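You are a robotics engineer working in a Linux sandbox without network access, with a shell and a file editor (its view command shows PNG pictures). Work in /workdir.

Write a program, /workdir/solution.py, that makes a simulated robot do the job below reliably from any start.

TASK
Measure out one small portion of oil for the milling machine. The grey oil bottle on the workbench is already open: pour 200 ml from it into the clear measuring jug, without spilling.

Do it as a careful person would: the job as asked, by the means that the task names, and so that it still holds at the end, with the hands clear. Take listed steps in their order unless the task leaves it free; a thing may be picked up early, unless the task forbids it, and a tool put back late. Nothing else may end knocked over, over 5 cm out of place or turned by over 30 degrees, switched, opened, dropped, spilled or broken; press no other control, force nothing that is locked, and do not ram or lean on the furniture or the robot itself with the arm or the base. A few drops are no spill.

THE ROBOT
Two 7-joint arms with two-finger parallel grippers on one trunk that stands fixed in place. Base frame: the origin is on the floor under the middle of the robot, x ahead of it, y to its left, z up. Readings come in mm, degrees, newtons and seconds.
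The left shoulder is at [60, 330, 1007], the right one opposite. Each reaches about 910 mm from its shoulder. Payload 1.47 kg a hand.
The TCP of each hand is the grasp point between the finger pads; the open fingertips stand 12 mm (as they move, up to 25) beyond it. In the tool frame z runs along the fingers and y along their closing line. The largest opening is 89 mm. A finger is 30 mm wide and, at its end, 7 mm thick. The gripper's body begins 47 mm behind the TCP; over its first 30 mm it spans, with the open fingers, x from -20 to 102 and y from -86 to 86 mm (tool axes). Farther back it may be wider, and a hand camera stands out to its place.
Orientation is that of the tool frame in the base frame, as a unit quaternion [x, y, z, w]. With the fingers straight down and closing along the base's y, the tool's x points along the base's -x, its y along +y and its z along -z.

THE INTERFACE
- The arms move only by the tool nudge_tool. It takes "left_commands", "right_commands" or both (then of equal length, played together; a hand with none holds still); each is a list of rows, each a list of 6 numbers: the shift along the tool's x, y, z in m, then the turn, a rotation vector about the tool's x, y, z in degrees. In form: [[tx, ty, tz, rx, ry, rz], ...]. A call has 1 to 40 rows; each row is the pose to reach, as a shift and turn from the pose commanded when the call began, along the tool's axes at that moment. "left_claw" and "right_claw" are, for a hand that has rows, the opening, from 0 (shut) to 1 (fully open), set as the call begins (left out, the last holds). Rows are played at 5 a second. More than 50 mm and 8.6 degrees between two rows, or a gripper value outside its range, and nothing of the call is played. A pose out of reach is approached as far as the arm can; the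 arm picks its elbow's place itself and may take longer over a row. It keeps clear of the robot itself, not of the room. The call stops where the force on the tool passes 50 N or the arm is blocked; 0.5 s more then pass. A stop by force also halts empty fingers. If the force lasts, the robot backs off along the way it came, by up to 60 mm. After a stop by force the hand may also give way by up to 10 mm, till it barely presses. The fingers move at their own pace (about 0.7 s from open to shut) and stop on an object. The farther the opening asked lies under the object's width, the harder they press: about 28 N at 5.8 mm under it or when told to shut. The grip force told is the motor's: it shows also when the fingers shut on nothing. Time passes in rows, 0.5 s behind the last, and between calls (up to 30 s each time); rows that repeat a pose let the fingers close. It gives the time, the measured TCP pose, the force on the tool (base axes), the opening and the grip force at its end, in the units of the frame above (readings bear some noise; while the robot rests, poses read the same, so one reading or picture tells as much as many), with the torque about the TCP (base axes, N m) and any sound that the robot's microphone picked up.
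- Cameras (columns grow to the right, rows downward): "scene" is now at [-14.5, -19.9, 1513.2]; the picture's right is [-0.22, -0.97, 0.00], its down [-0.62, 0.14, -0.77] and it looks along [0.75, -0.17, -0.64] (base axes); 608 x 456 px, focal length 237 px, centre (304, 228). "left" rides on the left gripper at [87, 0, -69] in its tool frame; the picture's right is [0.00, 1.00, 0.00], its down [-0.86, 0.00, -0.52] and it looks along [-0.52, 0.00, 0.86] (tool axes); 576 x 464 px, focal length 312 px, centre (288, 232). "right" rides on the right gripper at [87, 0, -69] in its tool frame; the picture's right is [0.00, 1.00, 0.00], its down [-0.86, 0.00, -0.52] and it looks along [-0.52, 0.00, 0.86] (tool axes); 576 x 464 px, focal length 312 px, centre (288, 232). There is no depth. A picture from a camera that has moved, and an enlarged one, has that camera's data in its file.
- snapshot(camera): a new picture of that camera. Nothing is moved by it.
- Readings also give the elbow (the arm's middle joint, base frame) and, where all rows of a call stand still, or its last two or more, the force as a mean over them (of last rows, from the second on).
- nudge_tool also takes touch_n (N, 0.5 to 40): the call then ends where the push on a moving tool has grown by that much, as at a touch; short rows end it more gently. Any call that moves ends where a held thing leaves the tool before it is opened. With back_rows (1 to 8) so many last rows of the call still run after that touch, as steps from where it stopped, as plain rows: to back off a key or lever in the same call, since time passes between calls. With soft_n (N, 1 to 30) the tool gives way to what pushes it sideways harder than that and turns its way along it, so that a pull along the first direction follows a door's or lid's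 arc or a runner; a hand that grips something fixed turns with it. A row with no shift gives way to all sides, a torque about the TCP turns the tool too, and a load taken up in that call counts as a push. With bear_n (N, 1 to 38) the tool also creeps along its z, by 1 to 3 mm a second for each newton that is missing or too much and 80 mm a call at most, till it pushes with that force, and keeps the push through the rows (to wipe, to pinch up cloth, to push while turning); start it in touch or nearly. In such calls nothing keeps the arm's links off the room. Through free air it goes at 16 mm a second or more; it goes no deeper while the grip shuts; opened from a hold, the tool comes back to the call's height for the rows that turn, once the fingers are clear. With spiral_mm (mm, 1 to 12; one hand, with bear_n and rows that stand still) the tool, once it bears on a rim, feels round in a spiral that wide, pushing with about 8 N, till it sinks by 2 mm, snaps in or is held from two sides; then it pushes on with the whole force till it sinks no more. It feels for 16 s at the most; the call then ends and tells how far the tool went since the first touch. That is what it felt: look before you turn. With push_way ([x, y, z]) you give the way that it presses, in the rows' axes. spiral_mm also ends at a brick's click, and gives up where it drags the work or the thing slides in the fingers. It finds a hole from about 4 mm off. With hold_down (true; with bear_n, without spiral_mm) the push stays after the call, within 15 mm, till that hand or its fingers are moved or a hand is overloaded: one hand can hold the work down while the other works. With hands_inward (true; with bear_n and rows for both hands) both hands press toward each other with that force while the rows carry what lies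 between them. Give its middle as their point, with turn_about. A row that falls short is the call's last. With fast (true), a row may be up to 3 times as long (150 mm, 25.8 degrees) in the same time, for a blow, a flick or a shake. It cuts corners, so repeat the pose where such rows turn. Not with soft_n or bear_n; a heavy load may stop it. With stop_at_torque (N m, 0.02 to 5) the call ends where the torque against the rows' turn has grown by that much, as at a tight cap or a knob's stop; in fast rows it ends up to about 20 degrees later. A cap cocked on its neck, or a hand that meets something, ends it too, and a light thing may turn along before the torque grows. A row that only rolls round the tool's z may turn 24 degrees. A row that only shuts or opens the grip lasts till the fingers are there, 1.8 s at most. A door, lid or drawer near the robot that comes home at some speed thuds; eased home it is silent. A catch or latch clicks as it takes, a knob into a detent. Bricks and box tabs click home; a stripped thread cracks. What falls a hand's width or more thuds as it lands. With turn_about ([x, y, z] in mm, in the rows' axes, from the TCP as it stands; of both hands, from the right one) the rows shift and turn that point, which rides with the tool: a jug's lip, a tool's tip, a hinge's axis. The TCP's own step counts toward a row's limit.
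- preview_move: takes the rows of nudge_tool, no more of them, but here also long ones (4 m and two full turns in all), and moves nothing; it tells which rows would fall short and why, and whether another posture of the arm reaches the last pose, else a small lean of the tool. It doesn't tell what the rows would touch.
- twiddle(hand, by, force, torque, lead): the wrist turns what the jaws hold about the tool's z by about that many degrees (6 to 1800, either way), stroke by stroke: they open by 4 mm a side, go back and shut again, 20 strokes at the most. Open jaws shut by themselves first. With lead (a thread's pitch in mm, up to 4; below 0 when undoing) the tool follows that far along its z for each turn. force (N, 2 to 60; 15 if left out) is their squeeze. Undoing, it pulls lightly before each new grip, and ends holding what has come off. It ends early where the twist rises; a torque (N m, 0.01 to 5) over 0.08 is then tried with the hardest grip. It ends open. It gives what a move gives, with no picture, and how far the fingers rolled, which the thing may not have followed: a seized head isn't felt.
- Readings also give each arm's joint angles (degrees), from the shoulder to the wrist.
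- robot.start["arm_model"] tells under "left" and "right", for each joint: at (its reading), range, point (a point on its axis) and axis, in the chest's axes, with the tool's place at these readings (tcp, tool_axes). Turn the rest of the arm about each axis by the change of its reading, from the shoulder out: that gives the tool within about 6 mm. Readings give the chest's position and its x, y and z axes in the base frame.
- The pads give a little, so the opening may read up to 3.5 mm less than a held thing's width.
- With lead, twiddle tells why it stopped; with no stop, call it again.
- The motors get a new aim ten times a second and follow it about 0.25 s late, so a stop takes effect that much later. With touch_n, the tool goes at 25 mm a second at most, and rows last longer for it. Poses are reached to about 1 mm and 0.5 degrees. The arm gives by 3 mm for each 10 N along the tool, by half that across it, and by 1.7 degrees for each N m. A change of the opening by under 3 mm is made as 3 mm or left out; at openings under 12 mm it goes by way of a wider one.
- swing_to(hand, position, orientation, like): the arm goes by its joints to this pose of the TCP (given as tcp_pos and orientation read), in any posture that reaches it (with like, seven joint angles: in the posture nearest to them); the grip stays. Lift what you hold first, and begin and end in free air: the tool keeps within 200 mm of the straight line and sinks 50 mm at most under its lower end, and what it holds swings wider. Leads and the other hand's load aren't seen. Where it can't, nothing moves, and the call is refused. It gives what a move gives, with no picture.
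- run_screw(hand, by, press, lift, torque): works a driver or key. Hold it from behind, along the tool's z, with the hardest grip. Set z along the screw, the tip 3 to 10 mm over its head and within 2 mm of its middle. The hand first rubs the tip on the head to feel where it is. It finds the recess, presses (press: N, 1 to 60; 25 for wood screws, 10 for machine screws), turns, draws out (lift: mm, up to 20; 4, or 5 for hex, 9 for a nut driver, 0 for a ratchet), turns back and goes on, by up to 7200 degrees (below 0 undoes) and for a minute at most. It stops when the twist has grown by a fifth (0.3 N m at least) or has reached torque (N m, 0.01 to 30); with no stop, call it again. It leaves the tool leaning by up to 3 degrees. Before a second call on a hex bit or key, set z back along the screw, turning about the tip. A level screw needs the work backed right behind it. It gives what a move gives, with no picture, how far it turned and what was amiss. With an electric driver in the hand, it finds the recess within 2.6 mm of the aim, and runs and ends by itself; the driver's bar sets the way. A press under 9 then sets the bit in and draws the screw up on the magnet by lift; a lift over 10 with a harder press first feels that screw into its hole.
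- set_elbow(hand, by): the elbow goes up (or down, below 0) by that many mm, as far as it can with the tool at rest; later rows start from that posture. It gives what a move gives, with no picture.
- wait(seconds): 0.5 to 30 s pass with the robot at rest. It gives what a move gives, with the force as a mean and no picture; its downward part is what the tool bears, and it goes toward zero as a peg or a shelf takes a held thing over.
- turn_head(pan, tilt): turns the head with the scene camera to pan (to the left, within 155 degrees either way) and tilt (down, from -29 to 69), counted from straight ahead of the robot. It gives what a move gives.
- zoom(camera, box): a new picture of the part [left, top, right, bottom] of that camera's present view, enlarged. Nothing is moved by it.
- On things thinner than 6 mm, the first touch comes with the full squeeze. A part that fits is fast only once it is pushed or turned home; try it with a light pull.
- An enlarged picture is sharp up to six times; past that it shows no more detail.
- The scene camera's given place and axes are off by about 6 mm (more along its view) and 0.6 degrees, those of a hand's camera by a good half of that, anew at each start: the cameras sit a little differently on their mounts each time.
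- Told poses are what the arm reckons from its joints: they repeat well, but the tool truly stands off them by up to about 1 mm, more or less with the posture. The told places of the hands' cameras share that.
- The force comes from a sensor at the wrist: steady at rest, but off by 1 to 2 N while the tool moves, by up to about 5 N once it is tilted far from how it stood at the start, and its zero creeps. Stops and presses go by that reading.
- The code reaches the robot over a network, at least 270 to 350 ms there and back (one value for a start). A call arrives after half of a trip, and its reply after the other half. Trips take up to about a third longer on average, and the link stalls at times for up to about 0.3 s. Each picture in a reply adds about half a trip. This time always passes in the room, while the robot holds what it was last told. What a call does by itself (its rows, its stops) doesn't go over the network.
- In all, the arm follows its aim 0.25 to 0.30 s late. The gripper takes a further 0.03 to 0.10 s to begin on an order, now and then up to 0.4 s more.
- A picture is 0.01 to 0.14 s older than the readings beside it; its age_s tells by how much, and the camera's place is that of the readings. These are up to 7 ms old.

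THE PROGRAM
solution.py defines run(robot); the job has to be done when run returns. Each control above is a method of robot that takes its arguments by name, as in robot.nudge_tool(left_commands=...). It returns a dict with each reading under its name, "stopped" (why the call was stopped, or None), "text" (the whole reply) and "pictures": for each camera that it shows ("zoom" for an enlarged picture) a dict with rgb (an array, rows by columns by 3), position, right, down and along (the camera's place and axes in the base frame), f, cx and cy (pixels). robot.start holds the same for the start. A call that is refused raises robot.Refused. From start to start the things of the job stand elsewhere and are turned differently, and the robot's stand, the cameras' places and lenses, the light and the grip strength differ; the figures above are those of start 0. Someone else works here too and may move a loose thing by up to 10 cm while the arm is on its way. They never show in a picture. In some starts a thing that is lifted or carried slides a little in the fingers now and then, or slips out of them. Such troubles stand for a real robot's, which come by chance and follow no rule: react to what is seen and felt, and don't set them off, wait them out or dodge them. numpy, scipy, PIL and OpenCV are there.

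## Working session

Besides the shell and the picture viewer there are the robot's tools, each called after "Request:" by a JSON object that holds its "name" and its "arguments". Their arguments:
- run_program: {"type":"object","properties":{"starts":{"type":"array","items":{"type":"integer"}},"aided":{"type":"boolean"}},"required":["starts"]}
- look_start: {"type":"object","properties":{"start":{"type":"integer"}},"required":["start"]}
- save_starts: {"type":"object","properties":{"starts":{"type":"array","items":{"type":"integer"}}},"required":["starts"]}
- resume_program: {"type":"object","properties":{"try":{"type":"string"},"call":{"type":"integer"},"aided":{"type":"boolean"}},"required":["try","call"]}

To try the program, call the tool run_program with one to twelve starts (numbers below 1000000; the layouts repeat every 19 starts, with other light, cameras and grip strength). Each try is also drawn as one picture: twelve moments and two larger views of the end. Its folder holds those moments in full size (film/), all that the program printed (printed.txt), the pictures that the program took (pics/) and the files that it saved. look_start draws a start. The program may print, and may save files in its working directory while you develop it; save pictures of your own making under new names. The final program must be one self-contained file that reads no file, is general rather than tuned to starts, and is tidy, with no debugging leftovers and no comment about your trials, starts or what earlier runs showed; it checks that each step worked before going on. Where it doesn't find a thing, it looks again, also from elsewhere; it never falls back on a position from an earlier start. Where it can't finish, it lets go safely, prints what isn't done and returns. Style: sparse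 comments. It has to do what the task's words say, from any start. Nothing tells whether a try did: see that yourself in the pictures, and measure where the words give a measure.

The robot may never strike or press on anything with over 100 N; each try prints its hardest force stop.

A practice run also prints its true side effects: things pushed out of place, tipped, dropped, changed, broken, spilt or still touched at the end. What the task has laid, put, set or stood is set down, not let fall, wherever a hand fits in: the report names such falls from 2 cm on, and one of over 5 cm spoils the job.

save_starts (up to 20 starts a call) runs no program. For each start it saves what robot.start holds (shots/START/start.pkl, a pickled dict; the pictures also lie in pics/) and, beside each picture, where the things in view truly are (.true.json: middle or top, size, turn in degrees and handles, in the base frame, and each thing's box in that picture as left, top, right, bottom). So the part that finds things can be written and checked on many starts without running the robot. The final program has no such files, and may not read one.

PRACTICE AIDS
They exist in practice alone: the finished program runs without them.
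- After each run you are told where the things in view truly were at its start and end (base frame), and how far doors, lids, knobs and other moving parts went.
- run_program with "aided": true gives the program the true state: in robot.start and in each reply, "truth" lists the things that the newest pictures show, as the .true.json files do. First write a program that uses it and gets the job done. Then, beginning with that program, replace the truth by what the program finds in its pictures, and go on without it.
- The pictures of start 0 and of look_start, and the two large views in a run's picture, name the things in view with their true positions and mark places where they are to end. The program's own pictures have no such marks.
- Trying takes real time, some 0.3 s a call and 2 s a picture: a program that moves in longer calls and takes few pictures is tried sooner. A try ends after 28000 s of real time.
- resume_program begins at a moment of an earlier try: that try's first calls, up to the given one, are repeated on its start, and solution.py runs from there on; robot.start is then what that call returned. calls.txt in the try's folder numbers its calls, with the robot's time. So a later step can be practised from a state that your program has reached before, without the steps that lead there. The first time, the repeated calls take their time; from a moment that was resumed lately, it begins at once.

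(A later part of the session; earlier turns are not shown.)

```bash
cd /workdir; sed -n 1,420p solution.py
```

```text
"""Pours 200 ml of oil from the grey bottle into the measuring jug."""
import time
from functools import cached_property

import cv2
import numpy as np
from scipy import ndimage
from scipy.optimize import least_squares
from scipy.spatial.transform import Rotation as Rot

TARGET_ML = 200.0
UP = np.array([0.0, 0.0, 1.0])


class Setback(Exception):
    """A step that didn't work."""


# ---------------------------------------------------------------- geometry (mm and degrees)

def unit(v):
    return np.asarray(v, float) / np.linalg.norm(v, axis=-1, keepdims=True)


def rot(axis, deg):
    return Rot.from_rotvec(np.multiply.outer(np.radians(deg), axis)).as_matrix()


def flat(deg):
    a = np.radians(deg)
    return np.stack([np.cos(a), np.sin(a), 0 * a], axis=-1)


def wrap(deg, period=360):
    return (deg + period / 2) % period - period / 2


def pose(R, p):
    p = np.asarray(p, float)
    T = np.zeros(np.broadcast_shapes(R.shape[:-2], p.shape[:-1]) + (4, 4))
    T[..., :3, :3], T[..., :3, 3], T[..., 3, 3] = R, p, 1
    return T


def twist(six):
    return pose(Rot.from_rotvec(np.radians(six[3:])).as_matrix(), six[:3])


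def shifted(T, by):
    return pose(T[..., :3, :3], T[..., :3, 3] + by)


def placed(T, points):
    return points @ np.swapaxes(T[..., :3, :3], -1, -2) + T[..., None, :3, 3]


def standing(p, yaw):
    return pose(rot(UP, yaw), p)


def yaw_of(T):
    return np.degrees(np.arctan2(T[..., 1, 0], T[..., 0, 0]))


def aim(heading, pitch):
    """Tool axes with the fingers along the heading, pitched down, and the camera on top."""
    z = flat(heading) * np.cos(np.radians(pitch)) - UP * np.sin(np.radians(pitch))
    y = flat(heading - 90)
    return np.c_[np.cross(y, z), y, z]


def gap(A, B):
    turn = Rot.from_matrix(A[:3, :3].T @ B[:3, :3]).magnitude()
    return np.linalg.norm(A[:3, 3] - B[:3, 3]), np.degrees(turn)


def grid(xs, ys, z):
    gx, gy = np.meshgrid(xs, ys, indexing="ij")
    return np.dstack([gx, gy, np.full(gx.shape, z)]).astype(float)


def lattice(*axes):
    return np.stack(np.meshgrid(*axes), axis=-1).reshape(-1, len(axes))


def peak(three):
    a, b, c = three
    return float(np.clip(0.5 * (a - c) / min(a - 2 * b + c, -1e-9), -1, 1))


def summits(score, count, apart):
    """Indices of the highest local maxima."""
    at = np.argwhere(score == ndimage.maximum_filter(score, 2 * apart + 1))
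    return [tuple(i) for i in at[np.argsort(-score[tuple(at.T)])[:count]]]


# ---------------------------------------------------------------- pictures

FINGER_OUTLINE = np.array([[.37, .15], [.52, .15], [.72, .48], [.95, .66], [.95, .8], [0, .8], [0, .65],
                           [.48, .65], [.31, .36]])
GREY_AGAINST_WOOD = np.array([-0.35, -0.10])


def blur(image, sigma):
    return cv2.GaussianBlur(image, (0, 0), sigma)


def pick(image, uv):
    """Image values at the pixels uv, of any shape."""
    spots = np.clip(uv.reshape(-1, 2), -9, 9999).astype(np.float32)
    table = np.pad(spots, ((0, -len(spots) % 1024), (0, 0))).reshape(-1, 1024, 2)
    values = cv2.remap(image, table, None, cv2.INTER_LINEAR)
    return values.reshape((-1,) + image.shape[2:])[:len(spots)].reshape(uv.shape[:-1] + image.shape[2:])


class View:
    """A picture with its camera, corrected for how the camera sits on its mount."""

    def __init__(self, pic, camera, mount=(0,) * 6, wood=None):
        self.rgb, self.camera, self.wood = np.asarray(pic["rgb"]), camera, wood
        self.f, self.centre = pic["f"], np.array([pic["cx"], pic["cy"]], float)
        axes = Rot.from_matrix(np.c_[pic["right"], pic["down"], pic["along"]]).as_matrix()
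        self.told = pose(axes, pic["position"])
        self.seat(mount)
        self.free = np.full(self.rgb.shape[:2], 255, np.uint8)
        self.free[[0, 1, -2, -1]] = self.free[:, [0, 1, -2, -1]] = 0
        if camera != "scene":
            for side in (-1, 1):
                cv2.fillPoly(self.free, [(FINGER_OUTLINE * [side, 1] * self.f + self.centre).astype(np.int32)], 0)

    def seat(self, mount):
        T = self.told @ twist(mount)
        self.axes, self.eye = T[:3, :3], T[:3, 3]

    def pixel(self, P):
        d = (P - self.eye) @ self.axes
        return self.centre - 0.5 + self.f * d[..., :2] / np.maximum(d[..., 2:], 1e-3)

    def on_plane(self, uv, z):
        d = np.c_[(uv + 0.5 - self.centre) / self.f, np.ones(len(uv))] @ self.axes.T
        return self.eye + d * ((z - self.eye[2]) / d[:, 2:])

    def scale(self, P):
        """Pixels to the mm at P."""
        return self.f / max((P - self.eye) @ self.axes[:, 2], 30)

    def sample(self, image, P):
        return pick(image, self.pixel(P))

    def sees(self, P):
        return self.sample(self.free, P) > 250

    def hide(self, centres, radii):
        for c, r in zip(centres, radii):
            if (c - self.eye) @ self.axes[:, 2] > 1.5 * r:
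                u, v = self.pixel(c)
                cv2.circle(self.free, (int(u), int(v)), int(1.2 * r * self.scale(c)), 0, -1)

    @cached_property
    def log(self):
        return np.log(blur(self.rgb.astype(np.float32), 0.6) + 8)

    @cached_property
    def tint(self):
        r, g, b = np.moveaxis(blur(self.log, 0.5), 2, 0)
        return np.dstack([r - b, 2 * g - r - b])

    @cached_property
    def greyness(self):
        off, light = self.tint - self.wood, self.log.mean(axis=2)
        grey = 1.1 - np.linalg.norm(off - GREY_AGAINST_WOOD, axis=2) / 0.33
        wooden = np.linalg.norm(off, axis=2) < 0.06
        if self.camera != "scene" and wooden.any():
            # Seen at a slant, the bottle's walls are dark and mirror the wood.
            dark = (np.percentile(light[wooden], 60) - 0.2 - light) / 0.3
            sheen = 3 - np.linalg.norm((off + [0.17, 0.05]) / [0.09, 0.06], axis=2)
            grey = np.maximum(grey, np.minimum(dark, sheen))
        return np.clip(grey, 0, 1).astype(np.float32)

    @cached_property
    def ink(self):
        """Thin red marks."""
        red = np.clip(128 + 150 * (self.log[..., 0] - self.log[..., 1]), 0, 255)
        return (red - cv2.medianBlur(red.astype(np.uint8), 21 if self.f > 1000 else 11)) / 150


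def calibrate(views, level):
    """Bench height and camera mounts, from the bench's grain as seen in all the views."""
    step, half, reach = 1.5, 16, 22
    plane = grid(np.arange(350, 1150, step), np.arange(-750, 750, step), level)
    tops = [v.sample(v.log.mean(axis=2), plane) for v in views]
    tops = [np.clip(blur(top, 0.9) - blur(top, 5), -0.12, 0.12) for top in tops]
    seen = [ndimage.minimum_filter(v.sees(plane), 2 * half + 1) for v in views]
    matches, m = [], half + reach
    for i, j in zip(*np.triu_indices(len(views), 1)):
        found = []
        for r in range(m, plane.shape[0] - m, 30):
            for c in range(m, plane.shape[1] - m, 30):
                if not (seen[i][r, c] and seen[j][r, c]):
                    continue
                fit = cv2.matchTemplate(tops[j][r - m:r + m + 1, c - m:c + m + 1],
                                        tops[i][r - half:r + half + 1, c - half:c + half + 1], cv2.TM_CCOEFF_NORMED)
                _, best, _, (x, y) = cv2.minMaxLoc(fit)
                if best < 0.55 or not (0 < x < 2 * reach and 0 < y < 2 * reach):
                    continue
                off = [y + peak(fit[y - 1:y + 2, x]) - reach, x + peak(fit[y, x - 1:x + 2]) - reach, 0]
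                fit[max(y - 3, 0):y + 4, max(x - 3, 0):x + 4] = 0
                if fit.max() < best - 0.1:
                    found.append([plane[r, c], plane[r, c] + step * np.array(off)])
        if len(found) > 5:
            found = np.array(found)
            matches.append((views[i], views[i].pixel(found[:, 0]), views[j], views[j].pixel(found[:, 1])))
    if not matches:
        raise Setback("the bench isn't seen")
    cameras = ("scene", "left", "right")
    spread = np.array([[5, 5, 8, .5, .5, .5], [2.5] * 3 + [.3] * 3, [2.5] * 3 + [.3] * 3]).ravel()

    def misfit(x, softness):
        for v in views:
            v.seat(x[1:].reshape(3, 6)[cameras.index(v.camera)])
        e = np.concatenate([(a.on_plane(ua, x[0]) - b.on_plane(ub, x[0]))[:, :2] for a, ua, b, ub in matches])
        e = e / np.sqrt(1 + (e ** 2).sum(axis=1, keepdims=True) / softness ** 2)
        off = x[0] - level
        return np.r_[e.ravel() / 6, x[1:] / spread, off / np.sqrt(1 + (off / 8) ** 2)]

    x = np.r_[level, np.zeros(18)]
    for softness in (12, 3):
        x = least_squares(misfit, x, args=(softness,), x_scale=np.r_[3, spread], max_nfev=25).x
    return x[0], dict(zip(cameras, x[1:].reshape(3, 6)))


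def wood_tint(view, level):
    plane = grid(np.arange(600, 1000, 10), np.arange(-500, 150, 10), level)
    return np.median(view.sample(view.tint, plane)[view.sees(plane)], axis=0)


def stereo(a, b, level):
    """Points seen from two places a short level step apart."""
    step, base = 1.6, np.linalg.norm(b.eye - a.eye)
    ex = unit(b.eye - a.eye)
    ey = unit(np.cross(-UP, ex))
    gx, gy = np.meshgrid(np.arange(-400, 1100, step), np.arange(-760, 760, step))
    rays = gx[..., None] * ex + gy[..., None] * ey + (a.eye[2] - level) * np.cross(ex, ey)
    (A, in_a), (B, in_b) = [(v.sample(v.rgb, a.eye + rays), v.sees(a.eye + rays)) for v in (a, b)]
    B = np.clip(B * (A[in_a & in_b].mean() / B[in_a & in_b].mean()), 0, 255).astype(np.uint8)
    matcher = cv2.StereoSGBM_create(-24, 112, 5, P1=400, P2=3200, disp12MaxDiff=1, preFilterCap=31,
                                    uniquenessRatio=8, speckleWindowSize=150, speckleRange=1,
                                    mode=cv2.STEREO_SGBM_MODE_SGBM_3WAY)
    shift = matcher.compute(A, B) / 16.0
    rows, cols = np.indices(shift.shape)
    ok = (shift > -23) & in_a & in_b[rows, np.clip(np.round(cols - shift).astype(int), 0, shift.shape[1] - 1)]
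    rays, shift = rays[ok], shift[ok]
    off_bench = shift - base / step * (rays[:, 2] / (level - a.eye[2]) - 1)
    shift -= np.median(off_bench[np.abs(off_bench) < 3])
    return a.eye + rays * (base / (base + shift * step))[:, None]


# ---------------------------------------------------------------- the bottle: x along its width, z up from its foot

def loft(rings):
    t = np.linspace(0, 2 * np.pi, 48, endpoint=False)
    c, s = np.cos(t), np.sin(t)
    return np.vstack([np.c_[a * np.sign(c) * np.abs(c) ** (2 / e), b * np.sign(s) * np.abs(s) ** (2 / e), z + 0 * t]
                      for z, a, b, e in rings])


# Height, half width, half thickness and squareness.
BOTTLE_RINGS = np.array([[0, 54, 25, 4.3], [6, 57.5, 27.5, 4.3], [148, 58, 28, 4.3], [160, 52, 26, 3.5],
                         [170, 41, 24.5, 2.6], [180, 31, 22.5, 2.5], [190, 18.5, 19, 2], [195, 16.5, 16.5, 2],
                         [210, 16, 16, 2]])
BOTTLE_PARTS = loft(BOTTLE_RINGS[:7]), loft(BOTTLE_RINGS[6:])
BOTTLE_CORE = np.array([[x, 0, z] for x in (-38, 0, 38) for z in range(20, 150, 25)]
                       + [[0, 0, 165], [0, 0, 185]], float)
LIP = np.array([0.0, -16, 210])


def outline(view, T, step):
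    """Points of the bottle on its silhouette, and the outward normals in the picture."""
    hulls, points, normals = [], [], []
    for part in BOTTLE_PARTS:
        uv = view.pixel(placed(T, part))
        i = cv2.convexHull(uv.astype(np.float32), returnPoints=False)[:, 0]
        side = np.roll(uv[i], -1, axis=0) - uv[i]
        hulls.append((part[i], uv[i], unit(np.c_[side[:, 1], -side[:, 0]] + 1e-9)))
    for (X, _, normal), (_, corners, outward) in zip(hulls, hulls[::-1]):
        X = np.r_[X, X[:1]]
        along = np.r_[0, np.cumsum(np.linalg.norm(np.diff(X, axis=0), axis=1))]
        s = np.arange(0, along[-1], step)
        P = np.stack([np.interp(s, along, X[:, k]) for k in range(3)], axis=1)
        open_air = ((view.pixel(placed(T, P))[:, None] - corners) * outward).sum(axis=2).max(axis=1) > 0.5
        points.append(P[open_air])
        normals.append(normal[np.searchsorted(along, s, "right") - 1][open_air])
    return np.concatenate(points), np.concatenate(normals)


def fit_bottle(views, T, spread, reaches=(9, 5, 3)):
    """Moves the bottle's pose onto its edges; gives it with the share of the outline that was found."""
    x, free = np.zeros(6), np.flatnonzero(spread)
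    for reach in reaches:
        found, looked = [], 0
        for v in views:
            now = T @ twist(x)
            X, n = outline(v, now, 5)
            scale = v.scale(now[:3, 3] + 110 * now[:3, 2])
            t = np.arange(-reach * scale - 3.5, reach * scale + 3.6, 0.25)
            line = v.pixel(placed(now, X))[:, None] + t[:, None] * n[:, None]
            total = np.cumsum(pick(v.greyness, line), axis=1)
            drop = (2 * total[:, 14:-14] - total[:, :-28] - total[:, 28:]) / 14
            seen = pick(v.free, line).min(axis=1) > 250
            ok = seen & (drop.max(axis=1) > 0.3)
            found.append((v, X[ok], n[ok], line[np.arange(len(X)), drop.argmax(axis=1) + 14][ok], scale))
            looked += seen.sum()

        def misses(y):
            x[free] = y
            return np.concatenate([((edge - v.pixel(placed(T @ twist(x), X))) * n).sum(axis=1) / scale
                                   for v, X, n, edge, scale in found])

        def misfit(y):
            e = misses(y)
            return np.r_[e / np.sqrt(1 + (3 * e / reach) ** 2) / 3, y / np.array(spread)[free]]

        hits = np.abs(misses(least_squares(misfit, x[free], max_nfev=12).x)) < 2.5
    return T @ twist(x), hits.sum() / max(looked, 60)


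def bottle_score(views, T, shifts, band):
    """How well the outline parts grey from not grey, for each shift of the pose."""
    total, count = 0, 0
    for v in views:
        X, n = outline(v, T, 12)
        uv = v.pixel(placed(T, X) + shifts[:, None])
        across = band * v.scale(T[:3, 3] + 110 * T[:3, 2]) * n
        seen = (pick(v.free, uv - across) > 250) & (pick(v.free, uv + across) > 250)
        total = total + ((pick(v.greyness, uv - across) - pick(v.greyness, uv + across)) * seen).sum(axis=1)
        count = count + seen.sum(axis=1)
    return total / (count + 20)


def find_bottle(views, level, near=None):
    """The pose of the bottle standing on the bench, or None."""
    if near is None:
        feet = grid(np.arange(400, 1050, 8), np.arange(-650, 650, 8), level)
    else:
        feet = grid(np.arange(-140, 141, 8), np.arange(-140, 141, 8), 0) + [near[0, 3], near[1, 3], level]
    probes = [(s, z, 0.6, 1) for s in (-18, 18) for z in range(15, 170, 30)] + [(0, 185, 0.6, 1), (0, 203, 0.6, 1)]
    probes += [(s, z, 0.4, -0.6) for s in (-75, 75) for z in range(15, 220, 40)]
    score = 0
    for v in views:
        side = unit(np.cross(feet - v.eye, UP))
        for s, z, middle, weight in probes:
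            P = feet + s * side + z * UP
            score = score + weight * (v.sample(v.greyness, P) - middle) * v.sees(P)
    shifts = grid(np.arange(-36, 37, 6), np.arange(-36, 37, 6), 0).reshape(-1, 3)
    guesses = []
    for i in summits(score, 3, 5):
        for yaw in range(0, 180, 12):
            scores = bottle_score(views, standing(feet[i], yaw), shifts, 5)
            guesses.append((scores.max(), standing(feet[i] + shifts[scores.argmax()], yaw)))
    guesses.sort(key=lambda g: -g[0])
    T, share = max((fit_bottle(views, T, (30, 30, 0, 0, 0, 30)) for _, T in guesses[:3]), key=lambda f: f[1])
    return T if share > 0.4 and filled_with_grey(views, T) else None


def filled_with_grey(views, T):
    core = placed(T, BOTTLE_CORE)
    values = np.concatenate([v.sample(v.greyness, core)[v.sees(core)] for v in views])
    return len(values) > 5 and values.mean() > 0.55


def edge_strength(view, bottles, band):
    """How much of the outline and the mouth's rim lies on edges in the picture, for each of some similar poses."""
    T = bottles[len(bottles) // 2]
    X, n = outline(view, T, 5)
    rim = 15.5 * flat(np.arange(0, 360, 10)) + LIP[2] * UP
    around = view.pixel(placed(T, np.roll(rim, 1, axis=0))) - view.pixel(placed(T, np.roll(rim, -1, axis=0)))
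    X, n = np.r_[X[X[:, 2] < 208], rim], np.r_[n[X[:, 2] < 208], unit(around[:, ::-1] * [1, -1])]
    uv, across = view.pixel(placed(bottles, X)), band * view.scale(T[:3, 3] + 160 * T[:3, 2]) * n
    step = np.abs(pick(view.log, uv + across) - pick(view.log, uv - across)).max(axis=2)
    seen = pick(view.free, uv) > 250
    return (np.minimum(step / 0.2, 1) * seen).sum(axis=1) / (seen.sum(axis=1) + 15)


# ---------------------------------------------------------------- the jug: its scale faces -x, its spout +y

JUG_HEIGHT = 143.0
MARK_HEIGHTS = np.array([3.3, 19.6, 35.3, 50.5, 65.2, 79.4, 93.1, 106.3, 119.1])
MARK_ML = 125.0 * np.arange(9)
# How well the scale has to agree with a picture.
FAINT, READABLE, CLEAR = 0.5, 0.7, 0.8


def jug_wall(angle, z, inset=0.0):
    angle, z = np.broadcast_arrays(angle, z)
    return (51 + 0.056 * z - inset)[..., None] * flat(angle) + z[..., None] * UP


def printed_scale(step):
    """Points on the jug's wall around its scale, and how much ink each has."""
    angle, z = np.meshgrid(np.arange(150, 208, step), np.arange(10, 130, step))
    ink = np.zeros(z.shape, np.float32)

    def stroke(first, last, height, thick):
        return (np.clip((np.minimum(angle - first, last - angle)) / step + 0.5, 0, 1)
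                * np.clip((thick / 2 - np.abs(z - height)) / step + 0.5, 0, 1))

    for k, height in enumerate(MARK_HEIGHTS[1:]):
        ink += stroke(157.6, 175.4 if k % 2 else 167.7, height, 1.1)
        if k % 2:
            ink += 0.55 * (stroke(177.8, 201, height, 4.8) if k == 7 else stroke(177.8, 191, height, 6))
    return jug_wall(angle, z), ink


def scale_score(view, jugs):
    """How much redder the marks are than the wall between them, for many poses of the jug."""
    heights = MARK_HEIGHTS[1:]
    angle = np.r_[[163] * 8, [171] * 4, [181] * 4, [188] * 4]
    z = np.r_[heights, np.tile(heights[1::2], 3)]
    ink = np.clip(blur(view.ink, 1.0 * view.scale(jugs[len(jugs) // 2, :3, 3])), 0, 0.08)
    on, below, above = [view.sample(ink, placed(jugs, jug_wall(angle, z + dz))) for dz in (0, -7, 7)]
```

```bash
cd /workdir; sed -n 420,900p solution.py
```

```text
    on, below, above = [view.sample(ink, placed(jugs, jug_wall(angle, z + dz))) for dz in (0, -7, 7)]
    return (on - np.maximum(below, above)).mean(axis=1)


def jugs_around(spots, yaw):
    """Poses of jugs whose numbers stand over these spots."""
    return standing(spots.reshape(-1, 3) + 54 * flat(yaw), yaw)


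def jug_guesses(view, level, count):
    spots = grid(np.arange(400, 1000, 3), np.arange(-600, 600, 4), level + 3)
    score = np.max([scale_score(view, jugs_around(spots, yaw)) for yaw in (-30, 0, 30)], axis=0)
    return [standing(spots[i] + [54, 0, 0], 0) for i in summits(score.reshape(spots.shape[:2]), count, 25)]


def fit_jug(view, T, level):
    """Moves the jug's pose onto its printed scale; gives it with how well they agree."""
    def lean(x):
        return shifted(T @ twist(np.r_[0, 0, 0, x[3:]]), x[:3])

    def pattern(image, sigma):
        image = blur(image, sigma)
        return unit((image - blur(image, 8)).ravel() + 1e-9)

    def seen(x, sigma):
        return pattern(np.clip(view.sample(view.ink, placed(lean(x), wall)), -0.1, 0.5).astype(np.float32), sigma)

    def misfit(x, sigma):
        J = lean(x)
        return np.r_[40 * (seen(x, sigma) - drawn), (J[2, 3] - level - 3) / 1.5, J[:2, 2] / 0.03]

    wall, ink = printed_scale(0.7)
    x = np.zeros(6)
    for sigma in (3, 1):
        drawn = pattern(ink, np.hypot(sigma, 1))
        x = least_squares(misfit, x, args=(sigma,), max_nfev=10,
                          jac=lambda x, s: np.transpose([(misfit(x + e, s) - misfit(x - e, s)) / 0.4
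                                                         for e in 0.2 * np.eye(6)])).x
    return lean(x), float(seen(x, 1) @ drawn)


def find_jug(view, level, near):
    """The likeliest pose of the jug in an enlarged picture, and how well its scale agrees."""
    spots = grid(np.arange(-150, 151, 2.5), np.arange(-150, 151, 3), 0) + [near[0, 3] - 54, near[1, 3], level + 3]
    jugs = np.concatenate([jugs_around(spots, yaw) for yaw in range(-60, 61, 15)])
    T = jugs[scale_score(view, jugs).argmax()]
    # The scale looks much the same when it is shifted by a mark or two.
    marks = placed(T, jug_wall(180, MARK_HEIGHTS[2:7]))
    shifts = view.on_plane(view.pixel(marks), marks[2, 2]) - marks[2]
    return max((fit_jug(view, shifted(T, shift), level) for shift in shifts), key=lambda fit: fit[1])


# ---------------------------------------------------------------- the room

def local(T, P):
    return (P - T[:3, 3]) @ T[:3, :3]


def outside(*excess):
    """Distance from a shape, given how far a point lies beyond it along its axes."""
    excess = np.array(excess)
    return np.linalg.norm(np.maximum(excess, 0), axis=0) + np.minimum(excess.max(axis=0), 0)


def off_jug(T, P):
    x, y, z = np.moveaxis(local(T, P), -1, 0)
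    above = z - JUG_HEIGHT - 2
    return np.min([outside(np.hypot(x, y) - 52 - 0.056 * np.clip(z, 0, JUG_HEIGHT), above),
                   outside(np.hypot(x, y - 50) - 20, above),
                   outside(np.abs(x) - 9, np.abs(y + 78) - 27, z - 135)], axis=0)


def off_bottle(T, P):
    x, y, z = np.moveaxis(local(T, P), -1, 0)
    body = outside(np.abs(x) - 46, np.abs(y) - 17, z - 178) - 12
    return np.minimum(np.maximum(body, (np.abs(x) + z - 213) * 0.707), outside(np.hypot(x, y) - 17, z - LIP[2] - 10))


def patches(mask, least):
    """The mask without its parts of fewer than so many cells."""
    parts = ndimage.label(mask, np.ones((3, 3)))[0]
    return mask & (np.bincount(parts.ravel())[parts] >= least)


def cloth_on(cells, views):
    """The cells under and right beside a large blue patch."""
    votes = sum(v.sees(cells) * np.sign(v.wood[0] - 0.7 - v.sample(v.tint, cells)[..., 0]) for v in views)
    return ndimage.binary_dilation(patches(votes > 0, 400), np.ones((7, 7)))


class Room:
    """The bench and what stands on it, apart from the bottle and the jug."""
    CELL, CORNER, SHAPE = 10.0, np.array([250.0, -850.0]), (100, 165)

    def __init__(self, clouds, views, level, bottle, jug):
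        self.level, self.jug = level, jug
        cells = grid(*[self.CORNER[k] + self.CELL * np.arange(self.SHAPE[k]) for k in (0, 1)], level)
        wooden = np.any([v.sees(cells) & (np.linalg.norm(v.sample(v.tint, cells) - v.wood, axis=2) < 0.12)
                         for v in views], axis=0)
        top = ndimage.binary_opening(self.tally(np.concatenate(clouds))[..., 0] > 10, np.ones((3, 3)))
        if (top & wooden).sum() < 1500:
            raise Setback("too little of the bench is seen")
        self.front = cells[np.argmax(top.sum(axis=1) > 25), 0, 0]
        bench = cells[..., 0] >= self.front
        spread = ndimage.binary_opening(wooden & bench, np.ones((3, 3))).sum(axis=0)
        self.left = cells[0, np.flatnonzero(spread > 8)[-1], 1]
        bench &= cells[..., 1] <= self.left

        heights = []
        for P in clouds:
            count = self.tally(P[(off_bottle(bottle, P) > 28) & (off_jug(jug, P) > 22)])
            heights.append(((count >= 5) * np.arange(count.shape[2])).max(axis=2))
        seconded = np.sort([ndimage.maximum_filter(h, 3) for h in heights], axis=0)[-2]
        self.height = np.minimum(np.max(heights, axis=0), seconded + 3) * bench
        # A plain cloth lies flat, whatever false depths it gives.
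        self.height *= patches((self.height >= np.where(wooden, 4, 2)) & ~cloth_on(cells, views), 4)
        air = (np.arange(50) > self.height[..., None]) | (self.height[..., None] == 0)
        self.field = ndimage.distance_transform_edt(air) * self.CELL - 6
        bare = (wooden | (off_bottle(bottle, cells + 20 * UP) < 20)) & bench & (self.height == 0)
        self.bare = ndimage.distance_transform_edt(bare) * self.CELL - 5

    def tally(self, P):
        i, size = np.round(self.index(P)).astype(int), np.r_[self.SHAPE, 32]
        count = np.zeros(size)
        np.add.at(count, tuple(i[:, np.all((i.T >= 0) & (i.T < size), axis=1)]), 1)
        return count

    def index(self, P):
        return np.moveaxis(P - np.r_[self.CORNER, self.level], -1, 0) / self.CELL

    def off_things(self, P):
        clutter = ndimage.map_coordinates(self.field, self.index(P), order=1, mode="nearest")
        return np.minimum(clutter, off_jug(self.jug, P))

    def off_furniture(self, P):
        """From the bench, and from a wall that may stand beyond its left end."""
        x, y, z = np.moveaxis(P, -1, 0)
        return np.minimum(outside(self.front - 10 - x, z - self.level), self.left + 85 - y)

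    def off_edge(self, P):
        """How far the bare bench reaches around P."""
        return ndimage.map_coordinates(self.bare, self.index(P)[:2], order=1, mode="nearest")


# ---------------------------------------------------------------- the arms

# Spheres (x, y, z, radius) around the hand in its tool frame, and around the bottle.
HAND_BALLS = np.array([[0, 0, -250, 48], [0, 0, -200, 44], [0, 0, -150, 50], [0, 20, -100, 42], [0, -20, -100, 42],
                       [45, 0, -100, 22], [87, 0, -69, 25], [0, 62, -55, 26], [0, -62, -55, 26],
                       [0, 52, -22, 18], [0, -52, -22, 18], [0, 44, 2, 15], [0, -44, 2, 15]], float)
BOTTLE_BALLS = np.array([[x, 0, z, 31] for x in (-30, 0, 30) for z in (27, 65, 100, 135)]
                        + [[0, 0, 170, 28], [0, 0, 205, 18]], float)


class Chain:
    """Kinematics of one arm, for many postures at once."""

    def __init__(self, start, hand):
        model = start["arm_model"][hand]
        chest = pose(np.array(start["chest axes"], float).T, start["chest position"])
        self.at = np.array(model["at"], float)
        self.low, self.high = np.array(model["range"], float).T
        self.point = placed(chest, np.array(model["point"], float))
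        self.axis = unit(np.array(model["axis"], float) @ chest[:3, :3].T)
        self.tool = chest @ pose(Rot.from_matrix(np.array(model["tool_axes"], float).T).as_matrix(), model["tcp"])
        self.cross = np.array([np.cross(np.eye(3), a) for a in self.axis])

    def forward(self, q):
        """Tool poses, and a point and the axis of each joint."""
        turn = np.radians(q - self.at)[..., None, None]
        steps = np.eye(3) + np.sin(turn) * self.cross + (1 - np.cos(turn)) * (self.cross @ self.cross)
        R, t = np.tile(np.eye(3), (len(q), 1, 1)), np.zeros((len(q), 3))
        P, A = np.zeros((2, len(q), 7, 3))
        for i in range(7):
            P[:, i], A[:, i] = R @ self.point[i] + t, R @ self.axis[i]
            R = R @ steps[:, i]
            t = P[:, i] - R @ self.point[i]
        return pose(R, t) @ self.tool, P, A

    def solve(self, goal, q, steps, moving=np.ones(7)):
        """Damped inverse kinematics from the postures q; gives postures and their misses in mm."""
        for left in range(steps, -1, -1):
            T, P, A = self.forward(q)
            turn = Rot.from_matrix(goal[..., :3, :3] @ T[:, :3, :3].swapaxes(1, 2)).as_rotvec()
            e = np.c_[goal[..., :3, 3] - T[:, :3, 3], 200 * turn]
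            if not left:
                return q, np.linalg.norm(e, axis=1)
            J = np.concatenate([np.cross(A, T[:, None, :3, 3] - P), 200 * A], axis=2) * moving[:, None]
            dq = np.degrees(J @ np.linalg.solve(J.swapaxes(1, 2) @ J + 150 * np.eye(6), e[..., None]))[..., 0]
            dq /= np.maximum(1, np.abs(dq).max(axis=1, keepdims=True) / 15)
            q = np.clip(q + dq, self.low + 4, self.high - 4)

    def elbow_up(self, goals, seeds):
        """A posture for each goal from each seed, with the third joint held."""
        wrist = goals[:, :3, 3] - 250 * goals[:, :3, 2] - self.point[1]
        q = seeds + np.degrees(np.arctan2(wrist[:, 1], wrist[:, 0]))[:, None] * np.eye(7)[0]
        return self.solve(goals, q, 16, 1 - np.eye(7)[2])[0]

    def follow(self, paths, q):
        """The postures in which the arm tracks each path, and by how much it misses the poses."""
        track = [(np.broadcast_to(q, (len(paths), 7)), None)]
        for goal in paths.swapaxes(0, 1):
            track.append(self.solve(goal, track[-1][0], 3))
        return [np.stack(part, axis=1) for part in zip(*track[1:])]

    def balls(self, q, holding=False):
        """Centres and radii of spheres that cover the arm and hand."""
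        T, P, A = self.forward(q.reshape(-1, 7))
        elbow, wrist, hinge, knuckle = P[:, 3], P[:, 5], A[:, 3], A[:, 5]
        fore = A[:, 4] * np.sign(np.sum(A[:, 4] * (wrist - elbow), axis=1))[:, None]
        arm = [(0.6 * P[:, 2] + 0.4 * P[:, 1] + 30 * A[:, 1], 70), (elbow - 10 * hinge, 55), (elbow + 68 * hinge, 55),
               (wrist - 260 * fore + 45 * hinge, 58), (wrist - 180 * fore, 50),
               (wrist - 95 * fore + 35 * knuckle, 50), (wrist + 55 * knuckle, 48), (wrist, 48)]
        hand = HAND_BALLS[:, :3] * [1, 0.8 if holding else 1, 1]
        centres = np.concatenate([np.stack([c for c, _ in arm], axis=1), placed(T, hand)], axis=1)
        return centres.reshape(q.shape[:-1] + (-1, 3)), np.r_[[r for _, r in arm], HAND_BALLS[:, 3]]


def blend(A, B, s):
    """Poses at the shares s of the straight way from A to B; A and B may be stacks."""
    A, B = np.broadcast_arrays(A[..., None, :, :], B[..., None, :, :])
    turn = Rot.from_matrix((A[..., :3, :3].swapaxes(-1, -2) @ B[..., :3, :3]).reshape(-1, 3, 3)).as_rotvec()
    turn = turn.reshape(A.shape[:-2] + (3,)) * s[:, None]
    R = Rot.from_rotvec(turn.reshape(-1, 3)).as_matrix().reshape(turn.shape + (3,))
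    return pose(A[..., :3, :3] @ R, A[..., :3, 3] + (B - A)[..., :3, 3] * s[:, None])


def shares(count):
    return np.arange(1, count + 1) / count


def eased(count):
    s = shares(count)
    return s - 0.8 * np.sin(2 * np.pi * s) / (2 * np.pi)


def line(A, B, mm, deg=6.0):
    far, turn = gap(A, B)
    return blend(A, B, shares(max(1, int(np.ceil(max(far / mm, turn / deg))))))


def curves(A, B, bends, s):
    """Ways from A to B, bent by offsets (x, y, z, heading) of two control points."""
    off = np.c_[3 * s * (1 - s) ** 2, 3 * s ** 2 * (1 - s)] @ bends
    straight = blend(A, B, s)
    turn = rot(UP, off[..., 3].ravel()).reshape(off.shape[:-1] + (3, 3))
    return pose(turn @ straight[:, :3, :3], straight[:, :3, 3] + off[..., :3])


class Arm:
    def __init__(self, robot, name):
        self.robot, self.name = robot, name
        self.chain = Chain(robot.start, name)
        self.note(robot.start)
        self.T, self.failed = self.at, []

    def note(self, reply):
        def told(key):
            return reply[f"{self.name}_{key}"]

        self.at = pose(Rot.from_quat(told("orientation")).as_matrix(), told("tcp_pos"))
        self.q, self.width = np.array(told("joint angles"), float), told("grip_width")
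        self.force = np.array(reply.get(f"{self.name}_mean force") or told("wrist_force"), float)
        self.time, self.stopped = reply["time"], reply.get("stopped")

    def rows(self, path):
        steps = np.linalg.inv(self.T) @ path
        return np.c_[steps[:, :3, 3] / 1000, np.degrees(Rot.from_matrix(steps[:, :3, :3]).as_rotvec())].tolist()

    def play(self, path, claw=None, **options):
        """Goes through the poses; False where it was stopped or fell short."""
        if claw is not None:
            options[f"{self.name}_claw"] = claw
        for first in range(0, len(path), 40):
            part = np.asarray(path[first:first + 40])
            self.note(self.robot.nudge_tool(**{f"{self.name}_commands": self.rows(part)}, **options))
            far, turn = gap(part[-1], self.at)
            if self.stopped or far > 8 or turn > 3:
                self.T = self.at
                return False
            self.T = part[-1]
        return True

    def go(self, path):
        if not self.play(path):
            raise Setback(f"the {self.name} arm was held up ({self.stopped or 'out of reach'})")

    def swing(self, T, like):
        self.note(self.robot.swing_to(hand=self.name, position=T[:3, 3].tolist(), like=list(map(float, like)),
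                                      orientation=Rot.from_matrix(T[:3, :3]).as_quat().tolist()))
        self.T = T if gap(T, self.at)[0] < 5 else self.at
        if self.stopped:
            raise Setback(f"the {self.name} arm was held up ({self.stopped})")

    def grip(self, claw):
        self.play([self.T] * 5, claw=claw)

    def rest(self, seconds):
        self.note(self.robot.wait(seconds=seconds))


# ---------------------------------------------------------------- planning

LIFT = 22.0
# An arm that is nearly straight falls short of its aim.
ELBOW_BEND = np.array([0, 0, 0, 28, 0, 0, 0])
SEEDS = np.array([[-swivel, 15, swivel, 110, *wrist] for swivel in (0, -35, 35)
                  for wrist in ((0, 10, 0), (80, 60, -80), (-80, 60, 80), (80, -50, -80), (-80, -50, 80))], float)


class Grasp:
    """A way to hold the bottle: tool poses in the bottle's frame."""

    def __init__(self, heading, pitch, by_neck=False):
        R, p = aim(heading, pitch), np.radians(pitch)
        if by_neck:
            tcp = (198 + 15 * np.cos(p) + 23 * np.sin(p)) * UP - 10 * np.cos(p) * flat(heading)
        else:
            tcp = 90 * UP - (24 + 0.6 * max(pitch - 15, 0)) * flat(heading)
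        self.tool, self.heading, self.by_neck = pose(R, tcp), heading, by_neck
        self.before = shifted(self.tool, -(80 if by_neck else 110) * R[:, 2])
        self.above = shifted(self.before, (40 if by_neck else 130) * UP)
        self.way_in = np.r_[[self.above], blend(self.above, self.before, shares(3)),
                            blend(self.before, self.tool, shares(4))]
        self.width = 35 if by_neck else 57
        self.facing = standing(np.zeros(3), heading)
        self.cost = 250 if by_neck else 2 * abs(pitch - 15)


SIDE_GRASPS = [Grasp(heading, pitch) for heading in (0, 180) for pitch in (15, 5, 25)]
NECK_GRASPS = [Grasp(heading, pitch, True) for heading in range(0, 360, 30) for pitch in (30, 50)]


def pouring(jug, heading, tilt):
    """The bottle's pose at a tilt: from upright on the jug's left to its lip over the jug's middle."""
    way, rim = flat(heading - 90), jug[:3, 3] + JUG_HEIGHT * jug[:3, 2]
    R = rot(UP, heading) @ rot([1, 0, 0], tilt)
    if tilt >= 45:
        lip = rim - 20 * way + np.interp(tilt, [45, 55, 65, 75, 88], [157, 128, 96, 66, 38]) * UP
        return pose(R, lip - R @ LIP)
    over, s = pouring(jug, heading, 45) @ [0, 0, 110, 1], tilt / 45
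    beside = jug[:3, 3] - 160 * way + (110 + LIFT + 2) * UP
    return pose(R, beside + (over[:3] - beside) * [s ** 1.7, s ** 1.7, s ** 0.8] - 110 * R[:, 2])


class Planner:
    def __init__(self, arms, room, eye):
        self.arms, self.room, self.eye = arms, room, eye
        self.random = np.random.default_rng(0)

    def clearance(self, arm, q, bottle=None, holding=False):
        """The least gap between the arm and anything else."""
        P, radii = arm.chain.balls(q, holding)
        other = self.arms["left" if arm.name == "right" else "right"]
        gaps = [self.room.off_things(P), self.room.off_furniture(P)]
        gaps += [np.linalg.norm(P - c, axis=-1) - r - 15 for c, r in list(zip(*other.chain.balls(other.q)))[4::2]]
        if bottle is not None:
            gaps.append(off_bottle(bottle, P))
        gaps = np.min(gaps, axis=0) - radii
        trunk = np.hypot(P[..., 0], np.maximum(np.abs(P[..., 1]) - 330, 0)) - 130 - radii
        return np.minimum(gaps.min(axis=-1), trunk[..., 6:].min(axis=-1))

    def room_for(self, bottles):
        return (self.room.off_things(placed(bottles, BOTTLE_BALLS[:, :3])) - BOTTLE_BALLS[:, 3]).min(axis=-1)

    def gaps(self, arm, paths, postures, held):
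        gaps = self.clearance(arm, postures, holding=held is not None)
        return gaps if held is None else np.minimum(gaps, self.room_for(paths @ held))

    def rate(self, arm, paths, q, held=None, least=8.0):
        """A cost for each path (infinite where it can't be taken) and the postures along it."""
        postures, miss = arm.chain.follow(paths, q)
        gaps = self.gaps(arm, paths, postures, held)
        slack = np.minimum(postures - arm.chain.low - ELBOW_BEND, arm.chain.high - postures).min(axis=(1, 2))
        tight = np.maximum(45 - gaps, 0) ** 2
        cost = 0.3 * (tight.mean(axis=1) + tight.max(axis=1)) + np.maximum(25 - slack, 0) ** 2 + 60 * miss.max(axis=1)
        cost += 0.15 * np.abs(np.diff(postures, axis=1)).sum(axis=(1, 2))
        return np.where((gaps.min(axis=1) < least) | (miss.max(axis=1) > 4), np.inf, cost), postures

    def carried_to(self, arm, start, goals, q):
        return arm.chain.follow(blend(start, goals, shares(14)), q)[0][:, -1]

    def swing_way(self, arm, like, bottle):
        """Postures to swing through, the last being like; the first is left out where the way is free."""
        via = (arm.q + like) / 2 + self.random.normal(0, 22, (150, 7)) * (np.arange(150) > 0)[:, None]
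        s = shares(12)[:, None]
        ways = np.concatenate([arm.q + s * (via - arm.q)[:, None], via[:, None] + s * (like - via)[:, None]], axis=1)
        gaps = self.clearance(arm, ways, bottle)
        enough = min(40, self.clearance(arm, np.array([arm.q, like]), bottle).min() - 8)
        cost = 10 * np.maximum(enough - gaps.min(axis=1), 0) + 0.3 * np.abs(via - via[0]).sum(axis=1)
        cost[np.any((via < arm.chain.low + 5) | (via > arm.chain.high - 5), axis=1) & (np.arange(150) > 0)] = np.inf
        k = cost.argmin()
        if gaps[k].min() < min(enough, 15):
            raise Setback(f"the {arm.name} arm finds no free way")
        return [via[k], like] if k else [like]

    def route(self, arm, goal, held):
        """Legs of poses that take the bottle to the tool's goal, low and over bare bench."""
        ends = np.array([arm.T, goal])
        postures = np.r_[[arm.q], self.carried_to(arm, arm.T, ends[1:], arm.q)]
        least = min(0, self.gaps(arm, ends, postures, held).min() - 3)
        best, cost = np.zeros((2, 4)), np.inf
        for size in (1, 1, 0.5, 0.25):
            bends = best + self.random.normal(0, [130, 130, 70, 30], (130, 2, 4)) * (size if cost < np.inf else 1.3)
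            bends[:3] = best, np.zeros((2, 4)), [[0, 0, 300, 0]] * 2
            bends[..., 2] = np.maximum(bends[..., 2], 0)
            paths = curves(arm.T, goal, bends, eased(22))
            foot = (paths @ held)[..., :3, 3]
            costs = self.rate(arm, paths, arm.q, held, least)[0] + 2.5 * foot[..., 2].max(axis=1)
            costs += 6 * np.maximum(self.room.front + 35 - foot[..., 0], 0).max(axis=1)
            costs += 4 * np.maximum(45 - self.room.off_edge(foot), 0).mean(axis=1)
            costs += 0.3 * np.linalg.norm(np.diff(foot, axis=1), axis=2).sum(axis=1)
            best, cost = bends[costs.argmin()], costs.min()
        if cost == np.inf:
            raise Setback("there is no free way for the bottle")
        s = np.linspace(0, 1, 61)
        fine = curves(arm.T, goal, best[None], s)[0]
        rows = np.r_[0, np.cumsum([np.max(np.divide(gap(a, b), (18, 3.5))) + 1e-6 for a, b in zip(fine, fine[1:])])]
        count = int(rows[-1] / 11) + 1
        leg = eased(int(rows[-1] / count) + 2)
        return [curves(arm.T, goal, best[None], np.interp((k + leg) * rows[-1] / count, rows, s))[0] @ held
                for k in range(count)]

    def rate_grasps(self, arm, bottles, grasps, seeds):
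        """Costs for taking hold of standing bottles, and the postures on the way in."""
        paths = bottles[..., None, :, :] @ np.array([g.way_in for g in grasps])
        cost, postures = self.rate(arm, paths, arm.chain.elbow_up(paths[:, 0], seeds))
        cost += sum(300 * (np.abs(postures[:, 0] - q).max(axis=1) < 12) for q in arm.failed)
        return cost + [g.cost for g in grasps] + 0.15 * np.abs(postures[:, 0] - arm.q).sum(axis=1), postures

    def holds(self, arm, bottle, grasps, count):
        """The best ways to take the bottle, as cost, grasp and postures."""
        grasps = [g for g in grasps for _ in SEEDS]
        cost, postures = self.rate_grasps(arm, bottle, grasps, np.resize(SEEDS, (len(grasps), 7)))
        chosen = []
        for k in np.argsort(cost)[:np.isfinite(cost).sum()]:
            if len(chosen) < count and all(np.abs(postures[k, 0] - p[0]).max() > 12 for _, _, p in chosen):
                chosen.append((cost[k], grasps[k], postures[k]))
        return chosen

    def hiding(self, arm, postures):
        """How far the arm reaches into the head's view of the jug."""
        P, radii = arm.chain.balls(postures)
        sight = unit(self.room.jug[:3, 3] + 30 * UP - self.eye)
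        return np.maximum(60 + radii - np.linalg.norm(np.cross(P - self.eye, sight), axis=-1), 0).max(axis=-1)

    def rate_pours(self, arm, tool, held, q):
        """The cost and heading of the best pour for a bottle that is held like this."""
        headings = np.arange(-60, 11, 10)
        jug = self.room.jug
        paths = np.array([[pouring(jug, h, tilt) for tilt in range(0, 106, 7)] for h in headings]) @ np.linalg.inv(held)
        cost, postures = self.rate(arm, paths, self.carried_to(arm, tool, paths[:, 0], q), held, least=0)
        cost += self.hiding(arm, postures[:, 8:]).max(axis=1) ** 2 + 2 * np.abs(headings + 25)
        return cost.min(), headings[cost.argmin()]

    def pouring_hold(self, bottle):
        """The side grasp and posture with which the left hand can take the bottle and pour, or None."""
        arm, options = self.arms["left"], [(np.inf,)]
        for cost, grasp, postures in self.holds(arm, bottle, SIDE_GRASPS, 20):
            if cost < 600:
                held = np.linalg.inv(grasp.tool) @ grasp.facing
                cost += self.rate_pours(arm, bottle @ grasp.tool, held, postures[-1])[0]
                cost += 1.5 * self.hiding(arm, postures[-1])
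                options += [(cost, grasp, postures[0])] * int(cost < 1500)
        return min(options, key=lambda option: option[0])[1:] or None

    def free_spots(self, near):
        """Poses on the bare bench where the left hand can take the bottle, with their costs."""
        room = self.room
        feet = grid(room.front + np.arange(75, 330, 30), np.arange(-400, 450, 30), room.level).reshape(-1, 3)
        spots = np.concatenate([standing(feet, yaw) for yaw in (-55, -35, -15, 5)])
        bare = room.off_edge(placed(spots, BOTTLE_BALLS[:9:4, :3])).min(axis=1)
        apart = self.room_for(spots)
        keep = (bare > 42) & (apart > 25)
        if not keep.any():
            raise Setback("there is no free spot on the bench")
        spots = spots[keep]
        cost = self.rate_grasps(self.arms["left"], spots, SIDE_GRASPS[:1] * len(spots), SEEDS[0])[0]
        cost += 0.4 * np.linalg.norm(spots[:, :3, 3] - near[:3, 3], axis=1) + 4 * np.maximum(70 - apart[keep], 0)
        order = np.argsort(cost)[:40]
        return spots[order], cost[order]
```

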